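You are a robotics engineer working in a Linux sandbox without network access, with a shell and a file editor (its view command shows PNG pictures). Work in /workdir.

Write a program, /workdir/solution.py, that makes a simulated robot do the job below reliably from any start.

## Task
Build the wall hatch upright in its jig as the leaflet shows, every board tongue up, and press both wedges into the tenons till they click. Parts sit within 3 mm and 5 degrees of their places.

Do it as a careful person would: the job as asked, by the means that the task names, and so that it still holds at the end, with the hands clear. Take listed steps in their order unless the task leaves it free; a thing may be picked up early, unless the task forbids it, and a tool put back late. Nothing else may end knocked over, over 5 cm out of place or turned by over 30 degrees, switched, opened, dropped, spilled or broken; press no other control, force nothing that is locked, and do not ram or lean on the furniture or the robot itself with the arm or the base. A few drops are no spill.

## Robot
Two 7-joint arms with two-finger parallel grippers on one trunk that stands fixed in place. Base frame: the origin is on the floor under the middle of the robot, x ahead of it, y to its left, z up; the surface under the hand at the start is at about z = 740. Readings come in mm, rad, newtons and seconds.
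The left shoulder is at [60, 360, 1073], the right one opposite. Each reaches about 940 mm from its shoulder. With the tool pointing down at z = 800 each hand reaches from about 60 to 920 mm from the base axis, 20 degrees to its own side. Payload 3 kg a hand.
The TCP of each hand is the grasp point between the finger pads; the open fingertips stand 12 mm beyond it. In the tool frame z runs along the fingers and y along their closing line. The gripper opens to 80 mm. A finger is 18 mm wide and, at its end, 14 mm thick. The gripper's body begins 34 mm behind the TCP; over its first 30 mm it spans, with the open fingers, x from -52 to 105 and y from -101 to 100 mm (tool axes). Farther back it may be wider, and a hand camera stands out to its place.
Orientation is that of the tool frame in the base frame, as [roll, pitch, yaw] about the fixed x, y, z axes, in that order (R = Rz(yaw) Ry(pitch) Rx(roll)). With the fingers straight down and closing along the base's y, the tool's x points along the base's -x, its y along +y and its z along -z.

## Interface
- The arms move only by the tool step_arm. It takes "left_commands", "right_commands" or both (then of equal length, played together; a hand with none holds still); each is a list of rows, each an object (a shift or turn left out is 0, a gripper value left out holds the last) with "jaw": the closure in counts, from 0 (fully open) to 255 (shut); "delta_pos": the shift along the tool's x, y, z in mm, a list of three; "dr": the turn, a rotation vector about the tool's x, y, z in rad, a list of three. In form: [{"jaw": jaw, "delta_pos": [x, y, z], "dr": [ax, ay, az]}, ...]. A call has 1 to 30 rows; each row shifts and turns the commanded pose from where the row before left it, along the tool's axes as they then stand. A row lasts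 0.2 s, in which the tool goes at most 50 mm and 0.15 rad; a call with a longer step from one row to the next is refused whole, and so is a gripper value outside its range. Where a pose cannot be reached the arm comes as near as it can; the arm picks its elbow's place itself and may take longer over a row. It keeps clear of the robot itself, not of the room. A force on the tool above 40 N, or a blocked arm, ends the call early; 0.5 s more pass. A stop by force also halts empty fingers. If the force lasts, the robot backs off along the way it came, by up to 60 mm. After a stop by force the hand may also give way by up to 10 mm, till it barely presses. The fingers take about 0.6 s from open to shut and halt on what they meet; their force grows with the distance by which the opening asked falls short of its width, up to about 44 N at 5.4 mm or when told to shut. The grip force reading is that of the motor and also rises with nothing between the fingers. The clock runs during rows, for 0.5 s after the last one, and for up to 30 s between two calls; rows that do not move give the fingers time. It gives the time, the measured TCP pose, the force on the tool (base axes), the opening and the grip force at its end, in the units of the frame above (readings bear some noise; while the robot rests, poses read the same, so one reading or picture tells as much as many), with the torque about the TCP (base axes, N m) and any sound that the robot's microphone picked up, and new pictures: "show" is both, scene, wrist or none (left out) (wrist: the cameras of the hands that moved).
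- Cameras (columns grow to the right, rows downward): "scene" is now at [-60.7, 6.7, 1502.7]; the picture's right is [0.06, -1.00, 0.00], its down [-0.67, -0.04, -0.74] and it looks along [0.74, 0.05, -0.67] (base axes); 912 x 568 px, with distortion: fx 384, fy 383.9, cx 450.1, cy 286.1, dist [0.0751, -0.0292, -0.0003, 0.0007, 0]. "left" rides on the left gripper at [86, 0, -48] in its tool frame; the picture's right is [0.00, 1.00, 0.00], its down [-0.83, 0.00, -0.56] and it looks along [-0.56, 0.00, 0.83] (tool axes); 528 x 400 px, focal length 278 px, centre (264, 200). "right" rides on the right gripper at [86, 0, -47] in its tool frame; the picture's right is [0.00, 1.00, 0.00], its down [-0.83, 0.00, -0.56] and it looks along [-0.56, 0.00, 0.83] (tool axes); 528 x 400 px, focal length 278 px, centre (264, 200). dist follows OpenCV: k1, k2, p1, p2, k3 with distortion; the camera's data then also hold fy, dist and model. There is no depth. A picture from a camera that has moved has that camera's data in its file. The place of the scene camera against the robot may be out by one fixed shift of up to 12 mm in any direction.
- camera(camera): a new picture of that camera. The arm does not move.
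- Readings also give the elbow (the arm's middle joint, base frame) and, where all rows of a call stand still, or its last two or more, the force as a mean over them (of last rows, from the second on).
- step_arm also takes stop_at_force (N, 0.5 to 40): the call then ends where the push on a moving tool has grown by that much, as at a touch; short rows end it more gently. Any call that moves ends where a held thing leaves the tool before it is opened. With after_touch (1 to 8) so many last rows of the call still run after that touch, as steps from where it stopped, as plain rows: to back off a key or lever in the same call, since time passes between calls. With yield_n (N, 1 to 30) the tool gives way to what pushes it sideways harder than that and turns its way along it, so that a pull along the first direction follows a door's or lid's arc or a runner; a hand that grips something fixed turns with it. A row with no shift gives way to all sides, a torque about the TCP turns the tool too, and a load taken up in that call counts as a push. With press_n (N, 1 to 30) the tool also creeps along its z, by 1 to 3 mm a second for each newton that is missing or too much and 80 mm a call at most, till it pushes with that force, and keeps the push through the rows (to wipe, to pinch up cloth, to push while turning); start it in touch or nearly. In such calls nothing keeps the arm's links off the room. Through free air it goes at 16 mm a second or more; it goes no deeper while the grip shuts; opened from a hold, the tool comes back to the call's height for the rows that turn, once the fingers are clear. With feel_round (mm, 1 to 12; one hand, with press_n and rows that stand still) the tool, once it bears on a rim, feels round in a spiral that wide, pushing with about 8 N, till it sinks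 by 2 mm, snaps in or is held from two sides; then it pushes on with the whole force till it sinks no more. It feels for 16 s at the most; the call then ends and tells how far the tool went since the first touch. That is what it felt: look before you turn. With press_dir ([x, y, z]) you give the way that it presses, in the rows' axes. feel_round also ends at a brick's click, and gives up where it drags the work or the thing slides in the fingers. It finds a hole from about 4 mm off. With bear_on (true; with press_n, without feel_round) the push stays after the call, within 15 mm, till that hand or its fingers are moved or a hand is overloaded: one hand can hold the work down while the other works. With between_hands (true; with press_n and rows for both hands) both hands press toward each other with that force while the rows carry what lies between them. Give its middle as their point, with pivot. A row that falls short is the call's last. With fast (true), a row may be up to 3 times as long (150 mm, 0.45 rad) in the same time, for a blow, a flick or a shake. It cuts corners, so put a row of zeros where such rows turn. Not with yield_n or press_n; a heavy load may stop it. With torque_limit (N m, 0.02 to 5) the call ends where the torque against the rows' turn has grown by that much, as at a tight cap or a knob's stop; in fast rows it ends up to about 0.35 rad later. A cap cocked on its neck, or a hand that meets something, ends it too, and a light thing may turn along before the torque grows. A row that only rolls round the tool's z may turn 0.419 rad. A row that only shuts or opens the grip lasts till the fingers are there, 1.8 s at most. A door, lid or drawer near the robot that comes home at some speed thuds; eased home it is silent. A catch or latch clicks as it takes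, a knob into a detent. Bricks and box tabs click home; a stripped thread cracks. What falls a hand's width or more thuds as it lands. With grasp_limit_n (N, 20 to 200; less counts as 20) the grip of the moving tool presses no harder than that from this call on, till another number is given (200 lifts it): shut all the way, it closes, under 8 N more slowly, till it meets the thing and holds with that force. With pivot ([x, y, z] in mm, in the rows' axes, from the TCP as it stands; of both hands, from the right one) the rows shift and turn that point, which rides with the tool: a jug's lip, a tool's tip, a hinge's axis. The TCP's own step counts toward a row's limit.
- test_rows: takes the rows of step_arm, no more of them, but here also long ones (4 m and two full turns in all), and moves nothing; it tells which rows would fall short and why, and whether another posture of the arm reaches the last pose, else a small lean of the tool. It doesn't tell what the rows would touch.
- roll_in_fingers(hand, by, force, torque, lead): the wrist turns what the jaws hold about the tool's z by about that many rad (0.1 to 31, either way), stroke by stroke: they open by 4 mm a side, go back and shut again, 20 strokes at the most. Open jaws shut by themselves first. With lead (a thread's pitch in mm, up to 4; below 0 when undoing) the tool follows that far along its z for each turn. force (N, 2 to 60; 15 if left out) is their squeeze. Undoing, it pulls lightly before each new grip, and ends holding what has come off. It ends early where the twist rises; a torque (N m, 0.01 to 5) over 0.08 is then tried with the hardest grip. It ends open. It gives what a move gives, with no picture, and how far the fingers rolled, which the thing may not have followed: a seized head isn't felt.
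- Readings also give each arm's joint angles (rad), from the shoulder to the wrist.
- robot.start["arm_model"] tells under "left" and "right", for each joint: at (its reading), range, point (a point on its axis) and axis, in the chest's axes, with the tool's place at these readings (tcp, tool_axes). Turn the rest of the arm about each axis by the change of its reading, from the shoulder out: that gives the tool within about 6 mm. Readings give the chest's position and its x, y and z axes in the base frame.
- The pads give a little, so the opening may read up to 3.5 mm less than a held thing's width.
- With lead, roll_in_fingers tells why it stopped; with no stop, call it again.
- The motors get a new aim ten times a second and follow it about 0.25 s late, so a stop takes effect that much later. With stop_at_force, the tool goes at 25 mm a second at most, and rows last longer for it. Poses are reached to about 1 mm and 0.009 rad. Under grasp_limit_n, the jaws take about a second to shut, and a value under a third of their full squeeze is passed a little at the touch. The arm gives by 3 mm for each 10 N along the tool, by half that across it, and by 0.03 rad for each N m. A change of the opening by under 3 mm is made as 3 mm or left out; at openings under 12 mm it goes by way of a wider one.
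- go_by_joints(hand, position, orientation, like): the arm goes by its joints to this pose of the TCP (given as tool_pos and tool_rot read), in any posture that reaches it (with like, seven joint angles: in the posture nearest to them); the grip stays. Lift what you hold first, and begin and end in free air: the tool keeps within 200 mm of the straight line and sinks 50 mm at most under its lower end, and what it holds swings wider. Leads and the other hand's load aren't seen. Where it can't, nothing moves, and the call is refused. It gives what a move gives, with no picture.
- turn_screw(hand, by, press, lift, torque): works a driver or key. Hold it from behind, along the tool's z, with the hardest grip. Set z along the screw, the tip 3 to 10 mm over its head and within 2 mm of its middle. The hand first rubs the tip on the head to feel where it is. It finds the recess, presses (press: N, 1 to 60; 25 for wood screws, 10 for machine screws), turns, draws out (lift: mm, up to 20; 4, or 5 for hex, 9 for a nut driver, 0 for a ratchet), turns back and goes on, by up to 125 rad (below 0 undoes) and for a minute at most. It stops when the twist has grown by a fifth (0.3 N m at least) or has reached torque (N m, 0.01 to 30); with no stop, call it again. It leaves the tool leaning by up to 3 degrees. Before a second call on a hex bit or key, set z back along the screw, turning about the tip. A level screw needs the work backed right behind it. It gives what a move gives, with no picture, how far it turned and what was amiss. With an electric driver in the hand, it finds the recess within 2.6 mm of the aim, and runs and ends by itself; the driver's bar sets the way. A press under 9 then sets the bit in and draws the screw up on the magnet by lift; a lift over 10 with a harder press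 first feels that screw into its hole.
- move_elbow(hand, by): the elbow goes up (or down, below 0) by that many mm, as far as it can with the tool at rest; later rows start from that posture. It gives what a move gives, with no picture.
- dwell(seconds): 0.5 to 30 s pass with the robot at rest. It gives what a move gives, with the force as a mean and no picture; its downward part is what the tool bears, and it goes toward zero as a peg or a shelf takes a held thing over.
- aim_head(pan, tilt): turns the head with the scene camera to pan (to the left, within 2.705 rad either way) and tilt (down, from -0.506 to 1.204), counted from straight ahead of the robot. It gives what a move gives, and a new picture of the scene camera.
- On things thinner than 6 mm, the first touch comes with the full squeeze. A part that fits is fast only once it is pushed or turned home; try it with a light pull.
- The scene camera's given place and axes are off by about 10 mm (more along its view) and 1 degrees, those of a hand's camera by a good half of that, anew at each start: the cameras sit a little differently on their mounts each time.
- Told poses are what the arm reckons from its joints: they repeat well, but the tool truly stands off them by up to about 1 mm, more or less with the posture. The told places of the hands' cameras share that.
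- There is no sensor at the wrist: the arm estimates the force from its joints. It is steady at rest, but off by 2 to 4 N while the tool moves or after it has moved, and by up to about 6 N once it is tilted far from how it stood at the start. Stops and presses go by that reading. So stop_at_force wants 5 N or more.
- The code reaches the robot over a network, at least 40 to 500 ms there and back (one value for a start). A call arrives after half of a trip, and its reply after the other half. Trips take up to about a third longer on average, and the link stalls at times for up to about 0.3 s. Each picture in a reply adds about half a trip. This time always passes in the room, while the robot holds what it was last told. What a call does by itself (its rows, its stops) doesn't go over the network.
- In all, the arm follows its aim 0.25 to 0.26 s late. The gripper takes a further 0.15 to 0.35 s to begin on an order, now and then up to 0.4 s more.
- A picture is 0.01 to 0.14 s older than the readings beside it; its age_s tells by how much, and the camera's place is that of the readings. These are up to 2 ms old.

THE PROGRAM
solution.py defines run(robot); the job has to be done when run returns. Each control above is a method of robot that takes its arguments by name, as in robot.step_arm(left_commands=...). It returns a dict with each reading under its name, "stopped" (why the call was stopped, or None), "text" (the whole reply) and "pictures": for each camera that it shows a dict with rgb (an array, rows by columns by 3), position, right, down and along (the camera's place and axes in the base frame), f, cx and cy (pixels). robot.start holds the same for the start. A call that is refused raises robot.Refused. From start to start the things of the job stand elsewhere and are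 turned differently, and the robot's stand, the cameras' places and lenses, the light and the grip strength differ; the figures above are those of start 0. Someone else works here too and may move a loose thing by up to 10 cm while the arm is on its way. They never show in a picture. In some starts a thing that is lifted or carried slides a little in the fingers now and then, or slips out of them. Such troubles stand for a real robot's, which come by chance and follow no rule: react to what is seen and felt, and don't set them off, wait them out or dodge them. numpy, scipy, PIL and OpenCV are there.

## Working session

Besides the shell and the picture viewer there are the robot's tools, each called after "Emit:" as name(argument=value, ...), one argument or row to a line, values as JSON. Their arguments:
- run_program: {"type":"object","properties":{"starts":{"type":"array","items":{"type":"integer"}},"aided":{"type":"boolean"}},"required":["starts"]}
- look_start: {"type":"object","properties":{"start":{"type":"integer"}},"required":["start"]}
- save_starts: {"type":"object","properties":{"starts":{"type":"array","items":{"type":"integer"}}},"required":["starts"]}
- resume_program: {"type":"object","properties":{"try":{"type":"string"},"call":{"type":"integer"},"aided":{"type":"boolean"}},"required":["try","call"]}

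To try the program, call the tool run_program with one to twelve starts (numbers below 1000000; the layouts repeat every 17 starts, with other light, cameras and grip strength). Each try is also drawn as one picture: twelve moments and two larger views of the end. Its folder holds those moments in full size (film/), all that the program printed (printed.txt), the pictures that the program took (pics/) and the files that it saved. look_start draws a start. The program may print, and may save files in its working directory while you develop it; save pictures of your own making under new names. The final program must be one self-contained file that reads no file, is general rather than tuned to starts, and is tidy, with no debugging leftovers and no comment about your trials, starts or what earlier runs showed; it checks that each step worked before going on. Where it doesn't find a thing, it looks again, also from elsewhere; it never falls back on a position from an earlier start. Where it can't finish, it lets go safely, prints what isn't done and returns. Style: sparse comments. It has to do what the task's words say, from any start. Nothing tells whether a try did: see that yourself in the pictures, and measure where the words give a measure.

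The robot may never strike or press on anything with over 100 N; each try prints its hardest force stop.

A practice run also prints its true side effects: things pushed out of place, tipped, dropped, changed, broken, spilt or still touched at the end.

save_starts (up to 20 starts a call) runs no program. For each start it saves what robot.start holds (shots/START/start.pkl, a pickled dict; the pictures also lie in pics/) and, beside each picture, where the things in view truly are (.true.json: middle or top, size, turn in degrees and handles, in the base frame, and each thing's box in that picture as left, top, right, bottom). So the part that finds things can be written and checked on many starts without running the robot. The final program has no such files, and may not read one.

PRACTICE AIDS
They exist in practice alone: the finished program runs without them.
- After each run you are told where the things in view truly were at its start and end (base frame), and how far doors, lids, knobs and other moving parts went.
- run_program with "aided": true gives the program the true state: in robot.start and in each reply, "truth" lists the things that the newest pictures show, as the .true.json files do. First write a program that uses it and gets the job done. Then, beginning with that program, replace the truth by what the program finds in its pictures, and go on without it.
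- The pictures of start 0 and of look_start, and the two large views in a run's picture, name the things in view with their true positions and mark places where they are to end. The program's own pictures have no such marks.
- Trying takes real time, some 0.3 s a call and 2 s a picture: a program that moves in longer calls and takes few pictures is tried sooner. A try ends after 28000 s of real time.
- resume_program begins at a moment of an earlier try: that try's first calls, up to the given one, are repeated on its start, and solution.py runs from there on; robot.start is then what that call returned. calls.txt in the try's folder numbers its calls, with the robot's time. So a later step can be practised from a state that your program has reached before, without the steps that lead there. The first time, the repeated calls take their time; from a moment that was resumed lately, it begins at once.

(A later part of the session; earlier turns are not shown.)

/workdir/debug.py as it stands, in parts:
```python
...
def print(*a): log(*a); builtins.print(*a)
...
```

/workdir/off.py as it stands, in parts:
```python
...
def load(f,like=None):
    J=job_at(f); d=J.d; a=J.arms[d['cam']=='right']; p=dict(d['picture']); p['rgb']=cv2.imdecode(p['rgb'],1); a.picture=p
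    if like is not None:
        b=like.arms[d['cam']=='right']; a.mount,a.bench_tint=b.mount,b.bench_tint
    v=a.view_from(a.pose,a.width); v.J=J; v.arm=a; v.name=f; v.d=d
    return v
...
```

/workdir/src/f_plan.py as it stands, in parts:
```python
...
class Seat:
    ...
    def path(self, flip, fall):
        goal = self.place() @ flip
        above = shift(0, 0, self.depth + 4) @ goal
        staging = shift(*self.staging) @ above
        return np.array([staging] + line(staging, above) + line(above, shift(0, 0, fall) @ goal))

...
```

Emit:
run_program(
  starts=[7001,7002,7003,7004,7005,7006,7007,7008],
)

```text
start 7001: the program ran to its end; ended at 1708 s after 911 calls; force stops 0; side effects: wj wedge0 on the floor; picture: runs/043_start7001/film.png
truly, at the start (base frame, mm): tongued rail middle [762.0, 212.0, 760.0], turned -6.0 degrees; grooved rail middle [726.0, 425.0, 757.0], turned -1.0 degrees; grooved stile middle [766.0, 284.0, 753.0], turned -88.0 degrees; grooved stile middle [814.0, 367.0, 753.0], turned -90.0 degrees; pale hatch board middle [645.0, -305.0, 769.0], turned -90.0 degrees; pale hatch board middle [695.0, -305.0, 769.0], turned -90.0 degrees; pale hatch board middle [795.0, -305.0, 769.0], turned -90.0 degrees; pale hatch board middle [845.0, -305.0, 769.0], turned -90.0 degrees; slotted hatch board middle [745.0, -305.0, 769.0], turned -90.0 degrees; pale hatch board middle [895.0, -305.0, 769.0], turned -90.0 degrees; tenon wedge middle [660.0, 25.0, 765.0], turned -90.0 degrees; tenon wedge middle [660.0, -25.0, 765.0], turned -90.0 degrees
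truly, at the end (base frame, mm): tongued rail middle [785.0, 0.0, 772.0], turned -90.0 degrees; grooved rail middle [785.0, 0.0, 1020.0], turned 90.0 degrees; grooved stile middle [785.0, 112.0, 896.0], turned -90.0 degrees; grooved stile middle [785.0, -112.0, 896.0], turned 90.0 degrees; pale hatch board middle [785.0, -1.0, 843.0], turned 90.0 degrees; pale hatch board middle [785.0, 0.0, 807.0], turned 90.0 degrees; pale hatch board middle [785.0, -1.0, 879.0], turned 90.0 degrees; pale hatch board middle [786.0, 0.0, 915.0], turned -90.0 degrees; slotted hatch board middle [785.0, 0.0, 951.0], turned 90.0 degrees; pale hatch board middle [786.0, -1.0, 987.0], turned -90.0 degrees; tenon wedge middle [645.0, 99.0, 3.0], turned -172.0 degrees; tenon wedge middle [785.0, -116.0, 1036.0], turned -90.0 degrees
Stopped, can not find the wedge. Not done: left wedge.

start 7002: the program ran to its end; ended at 1349 s after 625 calls; force stops 0; side effects: none; picture: runs/043_start7002/film.png
truly, at the start (base frame, mm): tongued rail middle [742.0, 217.0, 760.0], turned 3.0 degrees; grooved rail middle [751.0, 427.0, 757.0], turned 15.0 degrees; grooved stile middle [764.0, 282.0, 753.0], turned -90.0 degrees; grooved stile middle [764.0, 345.0, 753.0], turned -90.0 degrees; pale hatch board middle [645.0, -305.0, 769.0], turned -90.0 degrees; pale hatch board middle [695.0, -305.0, 769.0], turned -90.0 degrees; pale hatch board middle [795.0, -305.0, 769.0], turned -90.0 degrees; pale hatch board middle [845.0, -305.0, 769.0], turned -90.0 degrees; slotted hatch board middle [745.0, -305.0, 769.0], turned -90.0 degrees; pale hatch board middle [895.0, -305.0, 769.0], turned -90.0 degrees; tenon wedge middle [660.0, 25.0, 765.0], turned -90.0 degrees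; tenon wedge middle [660.0, -25.0, 765.0], turned -90.0 degrees
truly, at the end (base frame, mm): tongued rail middle [785.0, 0.0, 772.0], turned -90.0 degrees; grooved rail middle [785.0, 0.0, 1020.0], turned 90.0 degrees; grooved stile middle [785.0, 112.0, 897.0], turned -90.0 degrees; grooved stile middle [785.0, -112.0, 897.0], turned 90.0 degrees; pale hatch board middle [785.0, 0.0, 807.0], turned 90.0 degrees; pale hatch board middle [785.0, 0.0, 843.0], turned 90.0 degrees; pale hatch board middle [785.0, 0.0, 879.0], turned 90.0 degrees; pale hatch board middle [785.0, 0.0, 915.0], turned -90.0 degrees; slotted hatch board middle [785.0, 1.0, 951.0], turned 90.0 degrees; pale hatch board middle [785.0, 1.0, 987.0], turned -90.0 degrees; tenon wedge middle [785.0, 116.0, 1036.0], turned -91.0 degrees; tenon wedge middle [785.0, -116.0, 1036.0], turned -89.0 degrees
The hatch is built and both wedges have clicked.

start 7003: the program ran to its end; ended at 1391 s after 653 calls; force stops 0; side effects: none; picture: runs/043_start7003/film.png
truly, at the start (base frame, mm): tongued rail middle [814.0, 228.0, 760.0], turned 0.0 degrees; grooved rail middle [773.0, 452.0, 757.0], turned 9.0 degrees; grooved stile middle [804.0, 286.0, 753.0], turned -88.0 degrees; grooved stile middle [797.0, 354.0, 753.0], turned -90.0 degrees; pale hatch board middle [645.0, -305.0, 769.0], turned -90.0 degrees; pale hatch board middle [695.0, -305.0, 769.0], turned -90.0 degrees; pale hatch board middle [795.0, -305.0, 769.0], turned -90.0 degrees; pale hatch board middle [845.0, -305.0, 769.0], turned -90.0 degrees; slotted hatch board middle [745.0, -305.0, 769.0], turned -90.0 degrees; pale hatch board middle [895.0, -305.0, 769.0], turned -90.0 degrees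; tenon wedge middle [660.0, 25.0, 765.0], turned -90.0 degrees; tenon wedge middle [660.0, -25.0, 765.0], turned -90.0 degrees
truly, at the end (base frame, mm): tongued rail middle [785.0, 0.0, 772.0], turned -90.0 degrees; grooved rail middle [785.0, 0.0, 1020.0], turned -90.0 degrees; grooved stile middle [785.0, 112.0, 896.0], turned -90.0 degrees; grooved stile middle [785.0, -113.0, 896.0], turned 90.0 degrees; pale hatch board middle [785.0, -1.0, 843.0], turned 90.0 degrees; pale hatch board middle [785.0, 0.0, 807.0], turned 90.0 degrees; pale hatch board middle [785.0, -1.0, 879.0], turned 90.0 degrees; pale hatch board middle [785.0, -1.0, 915.0], turned -90.0 degrees; slotted hatch board middle [785.0, -1.0, 951.0], turned 90.0 degrees; pale hatch board middle [785.0, -1.0, 987.0], turned -90.0 degrees; tenon wedge middle [785.0, 116.0, 1036.0], turned -89.0 degrees; tenon wedge middle [785.0, -117.0, 1036.0], turned -90.0 degrees
The hatch is built and both wedges have clicked.

start 7004: the program ran to its end; ended at 1016 s after 567 calls; force stops 0; side effects: none; picture: runs/043_start7004/film.png
truly, at the start (base frame, mm): tongued rail middle [807.0, 203.0, 760.0], turned -5.0 degrees; grooved rail middle [801.0, 440.0, 757.0], turned 8.0 degrees; grooved stile middle [786.0, 277.0, 753.0], turned -89.0 degrees; grooved stile middle [835.0, 350.0, 753.0], turned -91.0 degrees; pale hatch board middle [645.0, -305.0, 769.0], turned -90.0 degrees; pale hatch board middle [695.0, -305.0, 769.0], turned -90.0 degrees; pale hatch board middle [795.0, -305.0, 769.0], turned -90.0 degrees; pale hatch board middle [845.0, -305.0, 769.0], turned -90.0 degrees; slotted hatch board middle [745.0, -305.0, 769.0], turned -90.0 degrees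; pale hatch board middle [895.0, -305.0, 769.0], turned -90.0 degrees; tenon wedge middle [660.0, 25.0, 765.0], turned -90.0 degrees; tenon wedge middle [660.0, -25.0, 765.0], turned -90.0 degrees
truly, at the end (base frame, mm): tongued rail middle [785.0, 0.0, 772.0], turned -90.0 degrees; grooved rail middle [785.0, 0.0, 1020.0], turned -90.0 degrees; grooved stile middle [786.0, 112.0, 896.0], turned -90.0 degrees; grooved stile middle [785.0, -112.0, 896.0], turned 90.0 degrees; pale hatch board middle [785.0, 0.0, 843.0], turned 90.0 degrees; pale hatch board middle [785.0, 1.0, 807.0], turned 90.0 degrees; pale hatch board middle [785.0, 0.0, 879.0], turned 90.0 degrees; pale hatch board middle [786.0, 0.0, 915.0], turned -90.0 degrees; slotted hatch board middle [785.0, -1.0, 951.0], turned 90.0 degrees; pale hatch board middle [786.0, -1.0, 987.0], turned -90.0 degrees; tenon wedge middle [786.0, 116.0, 1036.0], turned -90.0 degrees; tenon wedge middle [785.0, -116.0, 1036.0], turned -90.0 degrees
The hatch is built and both wedges have clicked.

start 7005: the program ran to its end; ended at 1176 s after 605 calls; force stops 0; side effects: none; picture: runs/043_start7005/film.png
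truly, at the start (base frame, mm): tongued rail middle [824.0, 213.0, 760.0], turned -3.0 degrees; grooved rail middle [827.0, 440.0, 757.0], turned -16.0 degrees; grooved stile middle [752.0, 277.0, 753.0], turned -90.0 degrees; grooved stile middle [781.0, 338.0, 753.0], turned -86.0 degrees; pale hatch board middle [645.0, -305.0, 769.0], turned -90.0 degrees; pale hatch board middle [695.0, -305.0, 769.0], turned -90.0 degrees; pale hatch board middle [795.0, -305.0, 769.0], turned -90.0 degrees; pale hatch board middle [845.0, -305.0, 769.0], turned -90.0 degrees; slotted hatch board middle [745.0, -305.0, 769.0], turned -90.0 degrees; pale hatch board middle [895.0, -305.0, 769.0], turned -90.0 degrees; tenon wedge middle [660.0, 25.0, 765.0], turned -90.0 degrees; tenon wedge middle [660.0, -25.0, 765.0], turned -90.0 degrees
truly, at the end (base frame, mm): tongued rail middle [785.0, -1.0, 772.0], turned -90.0 degrees; grooved rail middle [785.0, -1.0, 1020.0], turned -90.0 degrees; grooved stile middle [785.0, -112.0, 896.0], turned 90.0 degrees; grooved stile middle [786.0, 111.0, 896.0], turned -90.0 degrees; pale hatch board middle [785.0, 0.0, 807.0], turned 90.0 degrees; pale hatch board middle [785.0, 0.0, 843.0], turned 90.0 degrees; pale hatch board middle [786.0, -1.0, 879.0], turned 90.0 degrees; pale hatch board middle [786.0, 0.0, 915.0], turned -90.0 degrees; slotted hatch board middle [786.0, -1.0, 951.0], turned 90.0 degrees; pale hatch board middle [786.0, -1.0, 987.0], turned -90.0 degrees; tenon wedge middle [786.0, 115.0, 1036.0], turned -90.0 degrees; tenon wedge middle [785.0, -117.0, 1036.0], turned 90.0 degrees
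The hatch is built and both wedges have clicked.

start 7006: the program ran to its end; ended at 1090 s after 559 calls; force stops 0; side effects: none; picture: runs/043_start7006/film.png
truly, at the start (base frame, mm): tongued rail middle [792.0, 209.0, 760.0], turned -3.0 degrees; grooved rail middle [811.0, 454.0, 757.0], turned 14.0 degrees; grooved stile middle [785.0, 274.0, 753.0], turned -90.0 degrees; grooved stile middle [832.0, 360.0, 753.0], turned -85.0 degrees; pale hatch board middle [645.0, -305.0, 769.0], turned -90.0 degrees; pale hatch board middle [695.0, -305.0, 769.0], turned -90.0 degrees; pale hatch board middle [795.0, -305.0, 769.0], turned -90.0 degrees; pale hatch board middle [845.0, -305.0, 769.0], turned -90.0 degrees; slotted hatch board middle [745.0, -305.0, 769.0], turned -90.0 degrees; pale hatch board middle [895.0, -305.0, 769.0], turned -90.0 degrees; tenon wedge middle [660.0, 25.0, 765.0], turned -90.0 degrees; tenon wedge middle [660.0, -25.0, 765.0], turned -90.0 degrees
truly, at the end (base frame, mm): tongued rail middle [785.0, 0.0, 772.0], turned -90.0 degrees; grooved rail middle [785.0, 0.0, 1020.0], turned -90.0 degrees; grooved stile middle [785.0, 112.0, 896.0], turned -90.0 degrees; grooved stile middle [785.0, -112.0, 896.0], turned 90.0 degrees; pale hatch board middle [785.0, 0.0, 843.0], turned 90.0 degrees; pale hatch board middle [785.0, 0.0, 807.0], turned 90.0 degrees; pale hatch board middle [785.0, 0.0, 879.0], turned 90.0 degrees; pale hatch board middle [785.0, 0.0, 915.0], turned -90.0 degrees; slotted hatch board middle [785.0, 0.0, 951.0], turned 90.0 degrees; pale hatch board middle [785.0, 0.0, 987.0], turned -90.0 degrees; tenon wedge middle [785.0, 116.0, 1036.0], turned -89.0 degrees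; tenon wedge middle [785.0, -116.0, 1036.0], turned -90.0 degrees
The hatch is built and both wedges have clicked.

start 7007: the program ran to its end; ended at 1114 s after 589 calls; force stops 0; side effects: none; picture: runs/043_start7007/film.png
truly, at the start (base frame, mm): tongued rail middle [734.0, 212.0, 760.0], turned -4.0 degrees; grooved rail middle [752.0, 451.0, 757.0], turned -10.0 degrees; grooved stile middle [771.0, 276.0, 753.0], turned -90.0 degrees; grooved stile middle [766.0, 363.0, 753.0], turned -92.0 degrees; pale hatch board middle [645.0, -305.0, 769.0], turned -90.0 degrees; pale hatch board middle [695.0, -305.0, 769.0], turned -90.0 degrees; pale hatch board middle [795.0, -305.0, 769.0], turned -90.0 degrees; pale hatch board middle [845.0, -305.0, 769.0], turned -90.0 degrees; slotted hatch board middle [745.0, -305.0, 769.0], turned -90.0 degrees; pale hatch board middle [895.0, -305.0, 769.0], turned -90.0 degrees; tenon wedge middle [660.0, 25.0, 765.0], turned -90.0 degrees; tenon wedge middle [660.0, -25.0, 765.0], turned -90.0 degrees
truly, at the end (base frame, mm): tongued rail middle [785.0, -1.0, 772.0], turned -90.0 degrees; grooved rail middle [785.0, -1.0, 1020.0], turned -90.0 degrees; grooved stile middle [785.0, -113.0, 896.0], turned 90.0 degrees; grooved stile middle [785.0, 111.0, 896.0], turned -90.0 degrees; pale hatch board middle [785.0, -1.0, 843.0], turned 90.0 degrees; pale hatch board middle [785.0, 0.0, 807.0], turned 90.0 degrees; pale hatch board middle [785.0, -1.0, 879.0], turned 90.0 degrees; pale hatch board middle [785.0, -1.0, 915.0], turned -90.0 degrees; slotted hatch board middle [785.0, -1.0, 951.0], turned -90.0 degrees; pale hatch board middle [785.0, -1.0, 987.0], turned -90.0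 degrees; tenon wedge middle [785.0, 115.0, 1036.0], turned -89.0 degrees; tenon wedge middle [785.0, -117.0, 1036.0], turned -89.0 degrees
The hatch is built and both wedges have clicked.

start 7008: the program ran to its end; ended at 1130 s after 555 calls; force stops 0; side effects: none; picture: runs/043_start7008/film.png
truly, at the start (base frame, mm): tongued rail middle [738.0, 192.0, 760.0], turned 14.0 degrees; grooved rail middle [758.0, 421.0, 757.0], turned 9.0 degrees; grooved stile middle [748.0, 279.0, 753.0], turned -87.0 degrees; grooved stile middle [778.0, 351.0, 753.0], turned -90.0 degrees; pale hatch board middle [645.0, -305.0, 769.0], turned -90.0 degrees; pale hatch board middle [695.0, -305.0, 769.0], turned -90.0 degrees; pale hatch board middle [795.0, -305.0, 769.0], turned -90.0 degrees; pale hatch board middle [845.0, -305.0, 769.0], turned -90.0 degrees; slotted hatch board middle [745.0, -305.0, 769.0], turned -90.0 degrees; pale hatch board middle [895.0, -305.0, 769.0], turned -90.0 degrees; tenon wedge middle [660.0, 25.0, 765.0], turned -90.0 degrees; tenon wedge middle [660.0, -25.0, 765.0], turned -90.0 degrees
truly, at the end (base frame, mm): tongued rail middle [785.0, -1.0, 772.0], turned -90.0 degrees; grooved rail middle [785.0, -1.0, 1020.0], turned -90.0 degrees; grooved stile middle [785.0, -113.0, 896.0], turned 89.0 degrees; grooved stile middle [785.0, 111.0, 896.0], turned -90.0 degrees; pale hatch board middle [785.0, -1.0, 843.0], turned 90.0 degrees; pale hatch board middle [785.0, 0.0, 807.0], turned 90.0 degrees; pale hatch board middle [785.0, -1.0, 879.0], turned 90.0 degrees; pale hatch board middle [785.0, -1.0, 915.0], turned -90.0 degrees; slotted hatch board middle [785.0, -1.0, 951.0], turned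 90.0 degrees; pale hatch board middle [785.0, -1.0, 987.0], turned -90.0 degrees; tenon wedge middle [785.0, 115.0, 1036.0], turned -90.0 degrees; tenon wedge middle [785.0, -117.0, 1036.0], turned -91.0 degrees
The hatch is built and both wedges have clicked.
```

```bash
cd /workdir; cat t50.py; cat t51.py; ls runs/043_start7001 | head; head -5 runs/043_start7001/calls.txt; wc -l runs/043_start7001/calls.txt; ls runs/043_start7001/pics | wc -l
```

```text
import glob,re,json,numpy as np,cv2,os
out=[]
for r in sorted(glob.glob('runs/03[12]_*')):
    calls=[l.split() for l in open(r+'/calls.txt') if l.split() and l.split()[0].isdigit()]
    s=''.join({'go_by_joints':'g','camera':'C','step_arm':'s','aim_head':'C','dwell':'d'}[c[3]] for c in calls)
    first=s.index('s')
    hits=[m for m in re.finditer(r'(g+s?C){4,}',s) if m.start()>first]
    pics=sorted(f for f in glob.glob(r+'/pics/*.png') if not os.path.basename(f).startswith('000'))
    print(r,len(calls),len(pics),s.count('C'),[(m.start()+1,m[0].count('C'),s[:m.start()].count('C')) for m in hits])
    for m in hits: out.append((r,m.start()+1,s[:m.start()].count('C'),m[0].count('C'),pics))
import pickle; pickle.dump(out,open('v/searches.pkl','wb'))
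import pickle,cv2,numpy as np,os
S=[s for s in pickle.load(open('v/searches.pkl','rb')) if s[3]>4 or (s[0].endswith('6015') and s[1] in (82,636))]
rows=[]
for r,c,i,n,pics in S:
    ims=[]
    for f in pics[i-2:i+4]:
        im=cv2.resize(cv2.imread(f),(316,240),interpolation=cv2.INTER_AREA); cv2.putText(im,r[-4:]+' '+os.path.basename(f)[:-4],(3,14),0,.5,(0,0,255),1,cv2.LINE_AA); ims.append(im)
    rows.append(np.hstack(ims))
cv2.imwrite('v/a.png',np.vstack(rows[:7])); cv2.imwrite('v/b.png',np.vstack(rows[7:])); print(len(rows))
calls.txt
film
film.png
pics
printed.txt
solution.py
1 1.9 s go_by_joints
2 3.6 s go_by_joints
3 4.9 s aim_head
4 7.9 s go_by_joints
5 9.8 s go_by_joints
909 runs/043_start7001/calls.txt
526
```

View /workdir/runs/043_start7001/film.png

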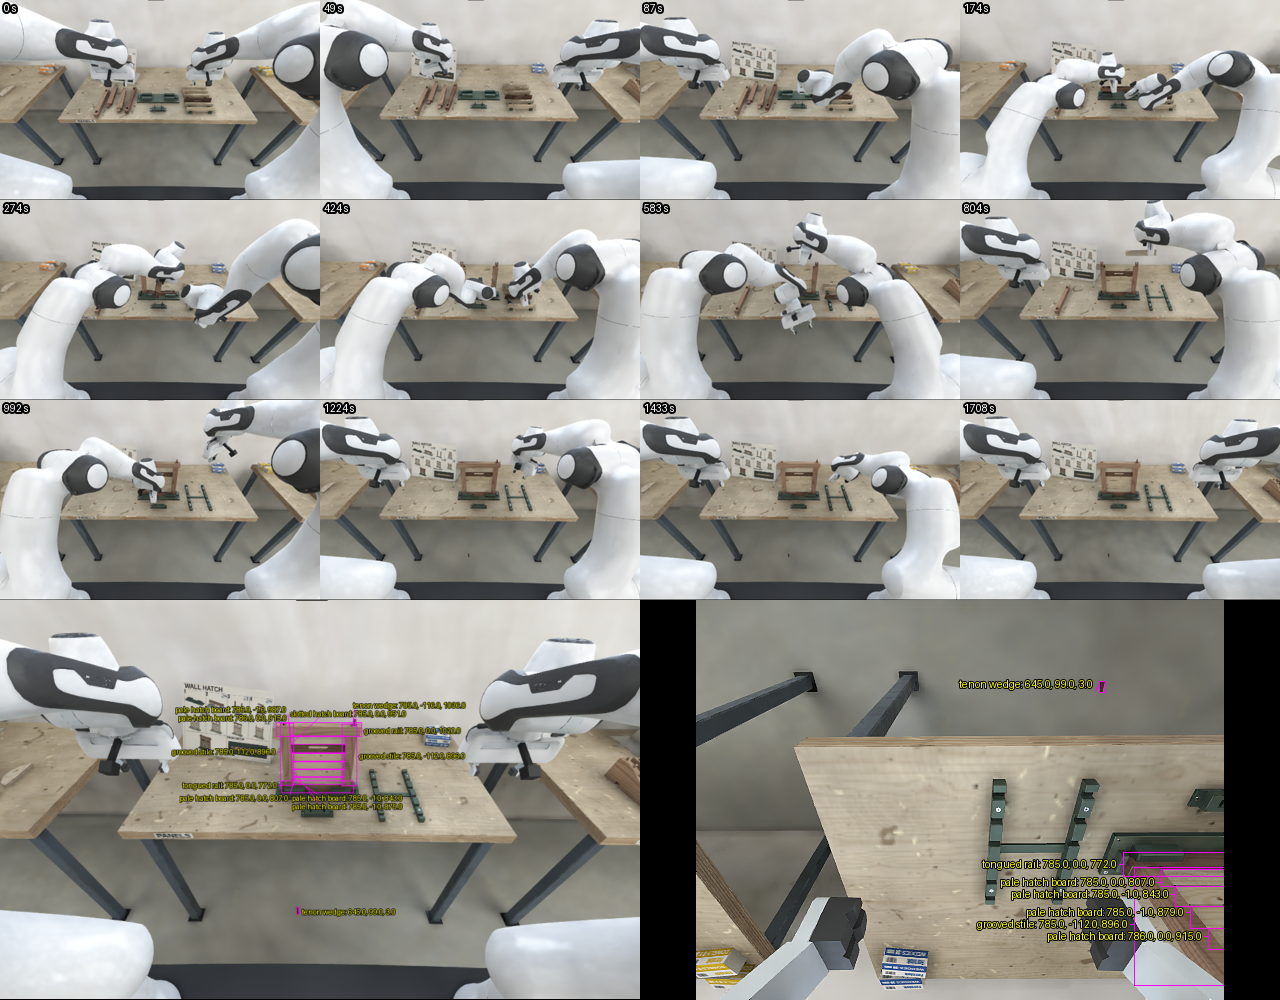

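```bash
cd /workdir; awk '$2>960 && $2<1075' runs/043_start7001/calls.txt | awk '{printf "%s:%s:%s ", $1,$2,substr($4,1,4)}'; echo; python - <<'E'
import glob,os,json,numpy as np
r='runs/043_start7001'
calls=[l.split() for l in open(r+'/calls.txt') if l.split() and l.split()[0].isdigit()]
cams=[c for c in calls if c[3] in('camera','aim_head')]
pics=sorted(f for f in glob.glob(r+'/pics/*.png') if not os.path.basename(f).startswith('000'))
print(len(cams),len(pics))
for c,f in zip(cams,pics):
    if 960<float(c[1])<1090:
        j=f[:-4]+'.json'
        d=json.load(open(j)) if os.path.exists(j) else {}
        print(c[:2],os.path.basename(f),np.round(d.get('position',0)),np.round(d.get('along',0),2))
E
```

```text
492:960.6:step 493:962.0:step 494:963.6:step 495:965.1:step 496:968.0:step 497:969.8:step 498:971.1:step 499:973.2:go_b 500:975.5:go_b 501:977.7:go_b 502:979.2:step 503:979.4:came 504:980.6:step 505:983.7:step 506:985.0:step 507:986.9:step 508:987.2:came 509:992.4:go_b 510:994.5:go_b 511:996.2:go_b 512:998.4:go_b 513:999.6:go_b 514:1003.5:go_b 515:1005.4:go_b 516:1006.5:go_b 517:1008.2:step 518:1008.5:came 519:1011.1:go_b 520:1011.3:came 521:1014.2:go_b 522:1014.4:came 523:1016.6:go_b 524:1018.6:go_b 525:1020.3:step 526:1020.5:came 527:1024.1:go_b 528:1027.1:go_b 529:1029.3:go_b 530:1031.6:go_b 531:1031.8:came 532:1035.5:go_b 533:1035.8:came 534:1042.3:go_b 535:1045.9:go_b 536:1048.8:go_b 537:1049.0:came 538:1052.2:go_b 539:1052.5:came 540:1055.1:go_b 541:1055.3:came 542:1057.4:go_b 543:1059.9:go_b 544:1062.4:go_b 545:1064.7:go_b 546:1065.0:came 547:1066.4:go_b 548:1066.6:came 549:1070.6:go_b 550:1073.7:go_b 551:1073.9:came 
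260 260
['503', '979.4'] 556_left.png [660. 117. 872.] [-0.02 -0.7  -0.72]
['508', '987.2'] 561_left.png [660. 117. 873.] [-0.01 -0.7  -0.72]
['518', '1008.5'] 572_left.png [470.  70. 940.] [ 0.76 -0.28 -0.59]
['520', '1011.3'] 574_left.png [ 467. -119.  935.] [ 0.76  0.3  -0.57]
['522', '1014.4'] 576_left.png [ 662.  -41. 1066.] [ 0.15  0.07 -0.99]
['526', '1020.5'] 580_right.png [ 693. -249.  979.] [ 0.09  0.69 -0.72]
['531', '1031.8'] 585_right.png [626. 164. 997.] [ 0.27 -0.59 -0.76]
['533', '1035.8'] 587_right.png [ 538.  -46. 1019.] [ 0.52  0.08 -0.85]
['537', '1049.0'] 592_left.png [705. -26. 961.] [ 0.03  0.01 -1.  ]
['539', '1052.5'] 594_left.png [591.  84. 886.] [ 0.58 -0.5  -0.65]
['541', '1055.3'] 596_left.png [572. -59. 904.] [ 0.66  0.17 -0.73]
['546', '1065.0'] 601_right.png [ 719. -119.  939.] [-0.03  0.42 -0.91]
['548', '1066.6'] 603_right.png [722. -59. 958.] [-0.04  0.14 -0.99]
['551', '1073.9'] 606_right.png [560.  18. 891.] [ 0.73 -0.16 -0.66]
['555', '1085.9'] 610_left.png [ 759.  150. 1209.] [ 0.15 -0.22 -0.96]
['557', '1088.1'] 612_left.png [ 722.   49. 1187.] [ 0.38  0.4  -0.83]
```

```bash
cd /workdir; sed -n 110,379p src/f_plan.py
```

```text
        return [t for t in self.things if t.kind in (kinds or PARTS) and t not in taken]

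    def obstacles(self, *but):
        room = [self.bench, box(80, 80, (0, 1700)), box((1160, 1400), 900, (0, 2000)), *self.unexplored, *self.unseen]
        return np.concatenate([room, boxes_of(t for t in self.things if t not in but)])

    def rate(self, arm, paths, on_tool, fixed, least=1.0, ample=7.0):
        """Cost and starting posture for each straight tool path (n, m, 4, 4); infinite where it can't be done."""
        costs, starts = np.full(len(paths), np.inf), np.zeros((len(paths), 7))
        on_tool = np.broadcast_to(on_tool, (len(paths), *on_tool.shape[-3:]))
        n = np.nonzero(arm.spare_reach(paths).min(1) > 0)[0]
        room = np.full(len(paths), ample)
        for step in paths.swapaxes(0, 1)[::-1]:
            if len(n):
                room[n] = np.minimum(room[n], clearance(step[n, None] @ on_tool[n], fixed, ample))
                n = n[room[n] > least]
        if not len(n):
            return costs, starts
        first, good = arm.postures(paths[n, 0])
        n, first = np.repeat(n, good.shape[1])[good.ravel()], first[good]
        q, strain, room = first, arm.strain(first), room[n]
        for step in paths.swapaxes(0, 1):
            if len(n):
                q, good = arm.solve(step[n], q, 4)
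                room = np.minimum(room, clearance(arm.boxes(q, HAND[:0]), fixed, ample))
                strain = np.maximum(strain, arm.strain(q))
                n, first, q, strain, room = (v[good & (room > least)] for v in (n, first, q, strain, room))
        whim = RANDOM.uniform(0, 0.4 * min(self.setbacks, 5), len(paths))
        total = strain + (1 - room / ample) + 0.02 * norm(first - arm.q, axis=1) + whim[n]
        order = np.argsort(-total)
        costs[n[order]], starts[n[order]] = total[order], first[order]
        return costs, starts

    def lift_for(self, part):
        """How far a part has to rise to come free."""
        lifts = np.arange(HOVER, 280, 20)
        gaps = clearance(np.array([shift(0, 0, lift - 10) @ part.boxes for lift in lifts]), self.obstacles(part))
        return lifts[(gaps > -2).argmax()]

    def rate_picks(self, arm, part, tilt, least=1.0):
        kind, lift = part.kind, self.lift_for(part)
        tools = tilted(part.pose @ kind.grips, tilt)
        bites = kind.widths / 2 * abs(np.sin(np.radians(tilt))) <= np.maximum(kind.depths - 7, 0)
        n = np.nonzero(bites & (tools[:, 2, 2] < -0.55))[0]
        paths = np.stack([shift(0, 0, h) @ tools[n] for h in np.linspace(lift, 0, 2 + lift // 20)], 1)
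        costs, starts = np.full(len(tools), np.inf), np.zeros((len(tools), 7))
        if len(n):
            hands = hands_for(kind.widths[n] + abs(tilt) / 2)
            costs[n], starts[n] = self.rate(arm, paths, hands, self.obstacles(part), least)
        return costs, starts

    def rate_placings(self, arm, part, seat, grips, widths):
        """For each grip the best way to the seat: cost, starting posture and (flip, fall)."""
        ways, results = list(itertools.product(part.kind.flips, seat.falls)), []
        for flip, fall in ways:
            paths = seat.path(flip, fall) @ grips[:, None]
            if not fall:
                paths = np.concatenate([paths, way_out(paths[:, -1:], 0)], 1)
            costs, starts = self.rate(arm, paths, hands_for(widths), self.obstacles(part))
            results.append((costs + fall / 40, starts))
        costs, starts = (np.array(v) for v in zip(*results))
        best = costs.argmin(0)
        return costs.min(0), starts[best, np.arange(len(grips))], [ways[i] for i in best]

    @staticmethod
    def room_beside(kind, grip, width):
        """Cost of each of a kind's grips for its nearness to a hand that already holds the part."""
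        gap = clearance(kind.grips[:, None] @ swept(hands_for(kind.widths), HOVER),
                        grip @ swept(hand_boxes(width + SLACK), HOVER), 25.0)
        return np.where(gap > 6, 1 - gap / 25, np.inf)

    def costs_to_go(self, seats, part):
        """Yields what each grip of each arm costs from there on, allowing one more handover each time."""
        kind = part.kind
        costs = {arm: kind.costs + np.min([self.rate_placings(arm, part, seat, kind.grips, kind.widths)[0]
                                           for seat in seats], 0) for arm in self.arms}
        for _ in range(3):
            yield costs
            before, costs = costs, dict(costs)
            for arm in self.arms:
                takers = before[arm.other]
                for i in np.argsort(takers + RANDOM.exponential(0.7, len(takers)))[:12]:
                    if np.isfinite(takers[i]):
                        beside = self.room_beside(kind, kind.grips[i], kind.widths[i])
                        costs[arm] = np.minimum(costs[arm], kind.costs + beside + takers[i] + HANDOVER_COST)

    def plan_pick(self, parts, seats, least=1.0):
        """The best of (part, arm, number of the grip, tilt, posture above it), if there is any."""
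        stages = itertools.tee(self.costs_to_go(seats, parts[0]), len(TILTS))
        for tilt, costs_to_go in zip(TILTS, stages):
            picks = {(part, arm): self.rate_picks(arm, part, tilt, least) for part in parts for arm in self.arms}
            if all(np.isinf(costs).all() for costs, _ in picks.values()):
                continue
            for to_go in costs_to_go:
                part, arm = min(picks, key=lambda k: (picks[k][0] + to_go[k[1]]).min())
                costs = picks[part, arm][0] + to_go[arm]
                if np.isfinite(costs.min()):
                    return part, arm, costs.argmin(), tilt, picks[part, arm][1][costs.argmin()]
        return None

    def plan_press(self, part, points, way, headings=360):
        """How shut fingertips can come down at a part and go on by way: (arm, posture, path), if they can.

        They come down over one of the points, the earlier the better.
        """
        spots, options = top_spots(part, points), []
        ranks, yaws, leans, offsets = (RANDOM.choice(values, 1200) for values in
                                       (len(points), headings, both((0, 10, 20, 30, 38, 45)), (0, 0, 0, 4, 8, 12, 15)))
        edges = 9 * np.clip(leans / 20, -1, 1) - np.where(leans < 0, -offsets, offsets) * (abs(leans) < 15)
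        tools = np.array([frame(spots[rank]) @ turn(Z, yaw) @ turn(Y, 180 + lean) @ shift(edge, 0, -12)
                          for rank, yaw, lean, edge in zip(ranks, yaws, leans, edges.clip(-9, 9))])
        moves = [Z * HOVER, Z * 20, *np.linspace(0 * way, way, 2 + int(norm(way) / 25)), way + Z * 30]
        paths = np.stack([frame(move) @ tools for move in moves], 1)
        for arm in self.arms:
            costs, starts = self.rate(arm, paths, hand_boxes(0), self.obstacles(part))
            costs += 0.7 * ranks + abs(leans) / 25 + offsets / 5
            options.append((costs.min(), arm, starts[costs.argmin()], paths[costs.argmin()]))
        cost, *best = min(options, key=lambda option: option[0])
        return best if np.isfinite(cost) else None

    def plan_push(self, part, way):
        """The same for fingertips that get behind a part."""
        corners, ahead = carry(part.boxes[0], CORNERS), unit(way)
        spot = part.middle - ahead * (((part.middle - corners) @ ahead).max() + 17)
        spot[2] = max(corners[:, 2].min(), self.table) + 2.5
        headings = np.degrees(np.arctan2(way[1], way[0])) + np.arange(4) * 90
        return self.plan_press(part, spot[None], way + 6 * ahead, headings)

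    def hardship(self, part, to_go):
        """About how many mm of reach and room the easiest of the useful grips on a part lacks."""
        tools, lack = part.pose @ part.kind.grips, np.inf
        for arm in self.arms:
            short = np.maximum(SPARE_REACH - arm.spare_reach(tools), 0)
            lack = np.minimum(lack, np.where(np.isfinite(to_go[arm]), short, np.inf))
        n = np.nonzero(tools[:, 2, 2] < -0.55)[0]
        if len(n):
            room = clearance(tools[n, None] @ hands_for(part.kind.widths[n]), self.obstacles(part), 4.0)
            lack[n] += 4 * (4 - room)
        return lack[n].min(initial=200)

    def drags(self, part, count):
        """Yields some level moves that a part is free to make, as (share, way, pose after it)."""
        fixed, raised = self.obstacles(part), grown(part.kind.hull[:1], -min(3, part.kind.size.min() / 4))
        tight = min(clearance(shift(0, 0, 2) @ part.pose @ raised, fixed), 0)
        for _ in range(count):
            heading = (X, Y, unit(part.span * [1, 1, 0]))[RANDOM.integers(3)]
            angle = RANDOM.choice([0, 180, RANDOM.uniform(0, 360)])
            share = 0 if part.kind is WEDGE else RANDOM.choice([0, 0, 0.4, -0.4])
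            way = carry(turn(Z, angle), heading) * RANDOM.uniform(20, 280)
            poses = dragged(part, share, way)
            x, y, _ = (poses @ part.kind.hull[0])[:, :3, 3].T
            free = clearance(shift(0, 0, 2) @ poses[:, None] @ raised, fixed, 0.0) > tight - 0.5
            free[1:] &= ((x > self.front + 10) & (self.sides[0] < y) & (y < self.sides[1]))[1:]
            last = np.cumprod(free).sum() - 1
            if last > 1:
                yield share, way * last / (len(poses) - 1), poses[last]

    def plan_nudge(self, parts, seats):
        """A move of one of the parts, or of a neighbour, that leads toward a grip on one.

        Gives the part, its pose afterwards, the fingertips' plan and whether they bear on its top.
        """
        *_, to_go = self.costs_to_go(seats, parts[0])

        def rated(moved, count):
            for share, way, pose in list(self.drags(moved, count)):
                with moved.imagined_at(pose):
                    left = min(self.hardship(part, to_go) for part in parts)
                cost = left * (1 - norm(way) / 1200) + norm(way) / 30 + 15 * (moved not in parts)
                yield [cost + RANDOM.uniform(0, 3 * self.setbacks), moved, share, way, pose]

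        near = [t for t in self.loose() if clearance(t.boxes, boxes_of(parts)) < 30]
        options = [option for thing in near for option in rated(thing, 240 // len(near))]
        for option in sorted(options, key=lambda option: -norm(option[3]) * RANDOM.random())[:20]:
            with option[1].imagined_at(option[4]):
                option[0] = min([option[0]] + [cost + 20 for cost, *_ in rated(option[1], 25)])
        options.sort(key=lambda option: option[0])
        for _, part, share, way, pose in options[:60]:
            if part.kind is WEDGE and (press := self.plan_push(part, way)):
                return part, pose, press, False
        for _, part, share, way, pose in options[:30]:
            asides = np.array([-unit(way), X * 0, -2 * X]) * np.median(part.kind.size) / 6
            if press := self.plan_press(part, part.middle + share * part.span + asides, way):
                return part, pose, press, True
        return None

    def plan_handover(self, giver, seats):
        """The part's pose in the air, the number of the taker's grip, and both arms' postures."""
        part, kind, taker = giver.load, giver.load.kind, giver.other
        beside, fixed = self.room_beside(kind, giver.grip, giver.width), self.obstacles(part)
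        poses = np.tile(np.eye(4), (1500, 1, 1))
        poses[:, :3, :3] = Rotation.random(len(poses), RANDOM).as_matrix()
        middles = [self.front, 0, self.table] + RANDOM.uniform([20, -90, 130], [110, 90, 300], (len(poses), 3))
        poses[:, :3, 3] = middles - poses[:, :3, :3] @ kind.middle
        poses = poses[clearance(poses[:, None] @ kind.hull, fixed) > 30]
        backs = np.array([shift(0, 0, -d) for d in np.linspace(0, HOVER, 3)])
        poses = poses[(poses @ giver.grip)[:, 2, 2] < 0.2]
        retreats = (poses @ giver.grip)[:, None] @ backs
        giving, q_giver = self.rate(giver, retreats, hand_boxes(giver.width), fixed, 15, 30)
        giving += (poses @ kind.hull[0])[:, :3, 3] @ [-1 / 80, 0, 1 / 150]
        for to_go in self.costs_to_go(seats, part):
            costs = to_go[taker] + beside
            for i in np.argsort(costs)[:min(6, np.isfinite(costs).sum())]:
                approaches = (poses @ kind.grips[i])[:, None] @ backs[::-1]
                taking, q_taker = self.rate(taker, approaches, hand_boxes(60), fixed, 15, 30)
                total = giving + taking
                for n in np.argsort(total)[:min(10, np.isfinite(total).sum())]:
                    if clearance(taker.boxes(q_taker[n], HAND), giver.boxes(q_giver[n], HAND)) > 25:
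                        return poses[n], i, q_giver[n], q_taker[n]
        raise Trouble(f'no way to pass the {kind.name} to the other hand')

    def plan_rest(self, arm):
        """A tool pose that lays the load on a free spot of the bench, and the posture above it."""
        fixed = self.obstacles(arm.load)
        draws = RANDOM.uniform([self.front + 50, self.sides[0], 0, -60],
                               [REACH - 80, self.sides[1], 360, 60], (1500, 4))
        tools = np.array([shift(x, y) @ turn(Z, yaw) @ turn(Y, 180 + lean) for x, y, yaw, lean in draws])
        boxes = tools[:, None] @ arm.on_tool
        tools[:, 2, 3] += self.table + 3 - (boxes[..., 2, 3] - abs(boxes[..., 2, :3]).sum(-1)).min(1)
        loads = tools[:, None] @ inv(arm.grip) @ arm.load.kind.hull
        paths = np.stack([shift(0, 0, HOVER) @ tools, tools], 1)
        costs, starts = self.rate(arm, paths, hand_boxes(arm.width + SLACK), fixed)
        costs += loads[:, 0, 2, 3] / 5 + 50 * np.exp(-clearance(loads, fixed[1:]).clip(0) / 10)
        if np.isinf(costs.min()):
            raise Trouble(f'no place to put the {arm.load.kind.name} down')
        return tools[costs.argmin()], starts[costs.argmin()]

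    def plan_route(self, arm, goal):
        """Postures from here to the goal, with free straight ways in joint space between them."""
        fixed, on_tool = np.concatenate([self.obstacles(arm.load), arm.other.body]), arm.on_tool
        ends = np.array([arm.q, goal])

        def room(q):
            gap = clearance(arm.boxes(q, on_tool), fixed, 25.0)
            if arm.load:
                middle = arm.reach(q) @ inv(arm.grip) @ np.append(arm.load.kind.middle, 1)
                gap = np.minimum(gap, middle[:, 0] - self.front + 25)
            return gap

        def length(a, b):
            return norm((a - b) * [1, 1, 0.7, 0.7, 0.4, 0.4, 0.2], axis=-1)

        def free(a, b):
            a, b = np.broadcast_arrays(a, b)
            n, steps = np.arange(len(a)), int(4 + 45 * length(a, b).max(initial=0))
            for shares in np.array_split(RANDOM.permutation(steps + 1) / steps, 6):
                q = a[n, None] + shares[:, None] * (b - a)[n, None]
                needed = np.minimum(22, (tight + 35 * length(q[:, :, None], ends)).min(2))
                n = n[(room(q.reshape(-1, 7)).reshape(needed.shape) > needed).all(1)]
            return n

        def stride(a, b):
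            return length(a, b) + norm((arm.reach(a) - arm.reach(b))[..., :3, 3], axis=-1) / 200

        tight = np.minimum(room(ends), 14) - 1.5
        if len(free(ends[:1], ends[1:])):
            return ends
        for spread in (0.15, 0.25, 0.4, 0.6, 0.3, 0.8):
            blend = np.clip(RANDOM.uniform(-0.4, 1.4, (240, 1)), 0, 1)
            asides = spread * RANDOM.uniform(0.3, 1, (240, 1)) * RANDOM.normal(size=(240, 7))
            vias = np.clip(arm.q + blend * (goal - arm.q) + asides, arm.low + 0.1, arm.high - 0.1)
            vias = vias[room(vias) > 22]
            first, last = vias[free(arm.q, vias)], vias[free(goal, vias)]
            total = stride(arm.q, first)[:, None] + stride(first[:, None], last) + stride(last, goal)
            a, b = np.repeat(first, len(last), 0), np.tile(last, (len(first), 1))
            for batch in np.array_split(np.argsort(total.ravel() + 0.2 * (a != b).any(1))[:600], 10):
                for i in batch[free(a[batch], b[batch])]:
                    return np.array([arm.q, a[i], b[i], goal])
        return None
```

```bash
cd /workdir; python - <<'E'
import cv2,numpy as np,glob
r='runs/043_start7001/pics/'
fs=['556_left','561_left','572_left','574_left','576_left','580_right']
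ims=[cv2.imread(r+f+'.png') for f in fs]
for im,f in zip(ims,fs): cv2.putText(im,f,(3,14),0,.5,(0,0,255),1,cv2.LINE_AA)
cv2.imwrite('v/a.png',np.vstack([np.hstack(ims[:3]),np.hstack(ims[3:])]))
E
ls runs/043_start7001/film; ls runs/043_start7001/pics | sed -n 225,260p | tr '\n' ' '; sed -n 490,512p runs/043_start7001/calls.txt
```

```text
00_0s.png
01_49s.png
02_87s.png
03_174s.png
04_274s.png
05_424s.png
06_583s.png
07_804s.png
08_992s.png
09_1224s.png
10_1433s.png
11_1708s.png
515_right.json 515_right.png 519_right.json 519_right.png 527_right.json 527_right.png 532_right.json 532_right.png 537_right.json 537_right.png 542_left.json 542_left.png 544_left.json 544_left.png 556_left.json 556_left.png 561_left.json 561_left.png 572_left.json 572_left.png 574_left.json 574_left.png 576_left.json 576_left.png 580_right.json 580_right.png 585_right.json 585_right.png 587_right.json 587_right.png 592_left.json 592_left.png 594_left.json 594_left.png 596_left.json 596_left.png 490 958.0 s go_by_joints
491 958.2 s camera
492 960.6 s step_arm
493 962.0 s step_arm
494 963.6 s step_arm
495 965.1 s step_arm
496 968.0 s step_arm
497 969.8 s step_arm
498 971.1 s step_arm
499 973.2 s go_by_joints
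500 975.5 s go_by_joints
501 977.7 s go_by_joints
502 979.2 s step_arm
503 979.4 s camera
504 980.6 s step_arm
505 983.7 s step_arm
506 985.0 s step_arm
507 986.9 s step_arm
508 987.2 s camera
509 992.4 s go_by_joints
510 994.5 s go_by_joints
511 996.2 s go_by_joints
512 998.4 s go_by_joints
```

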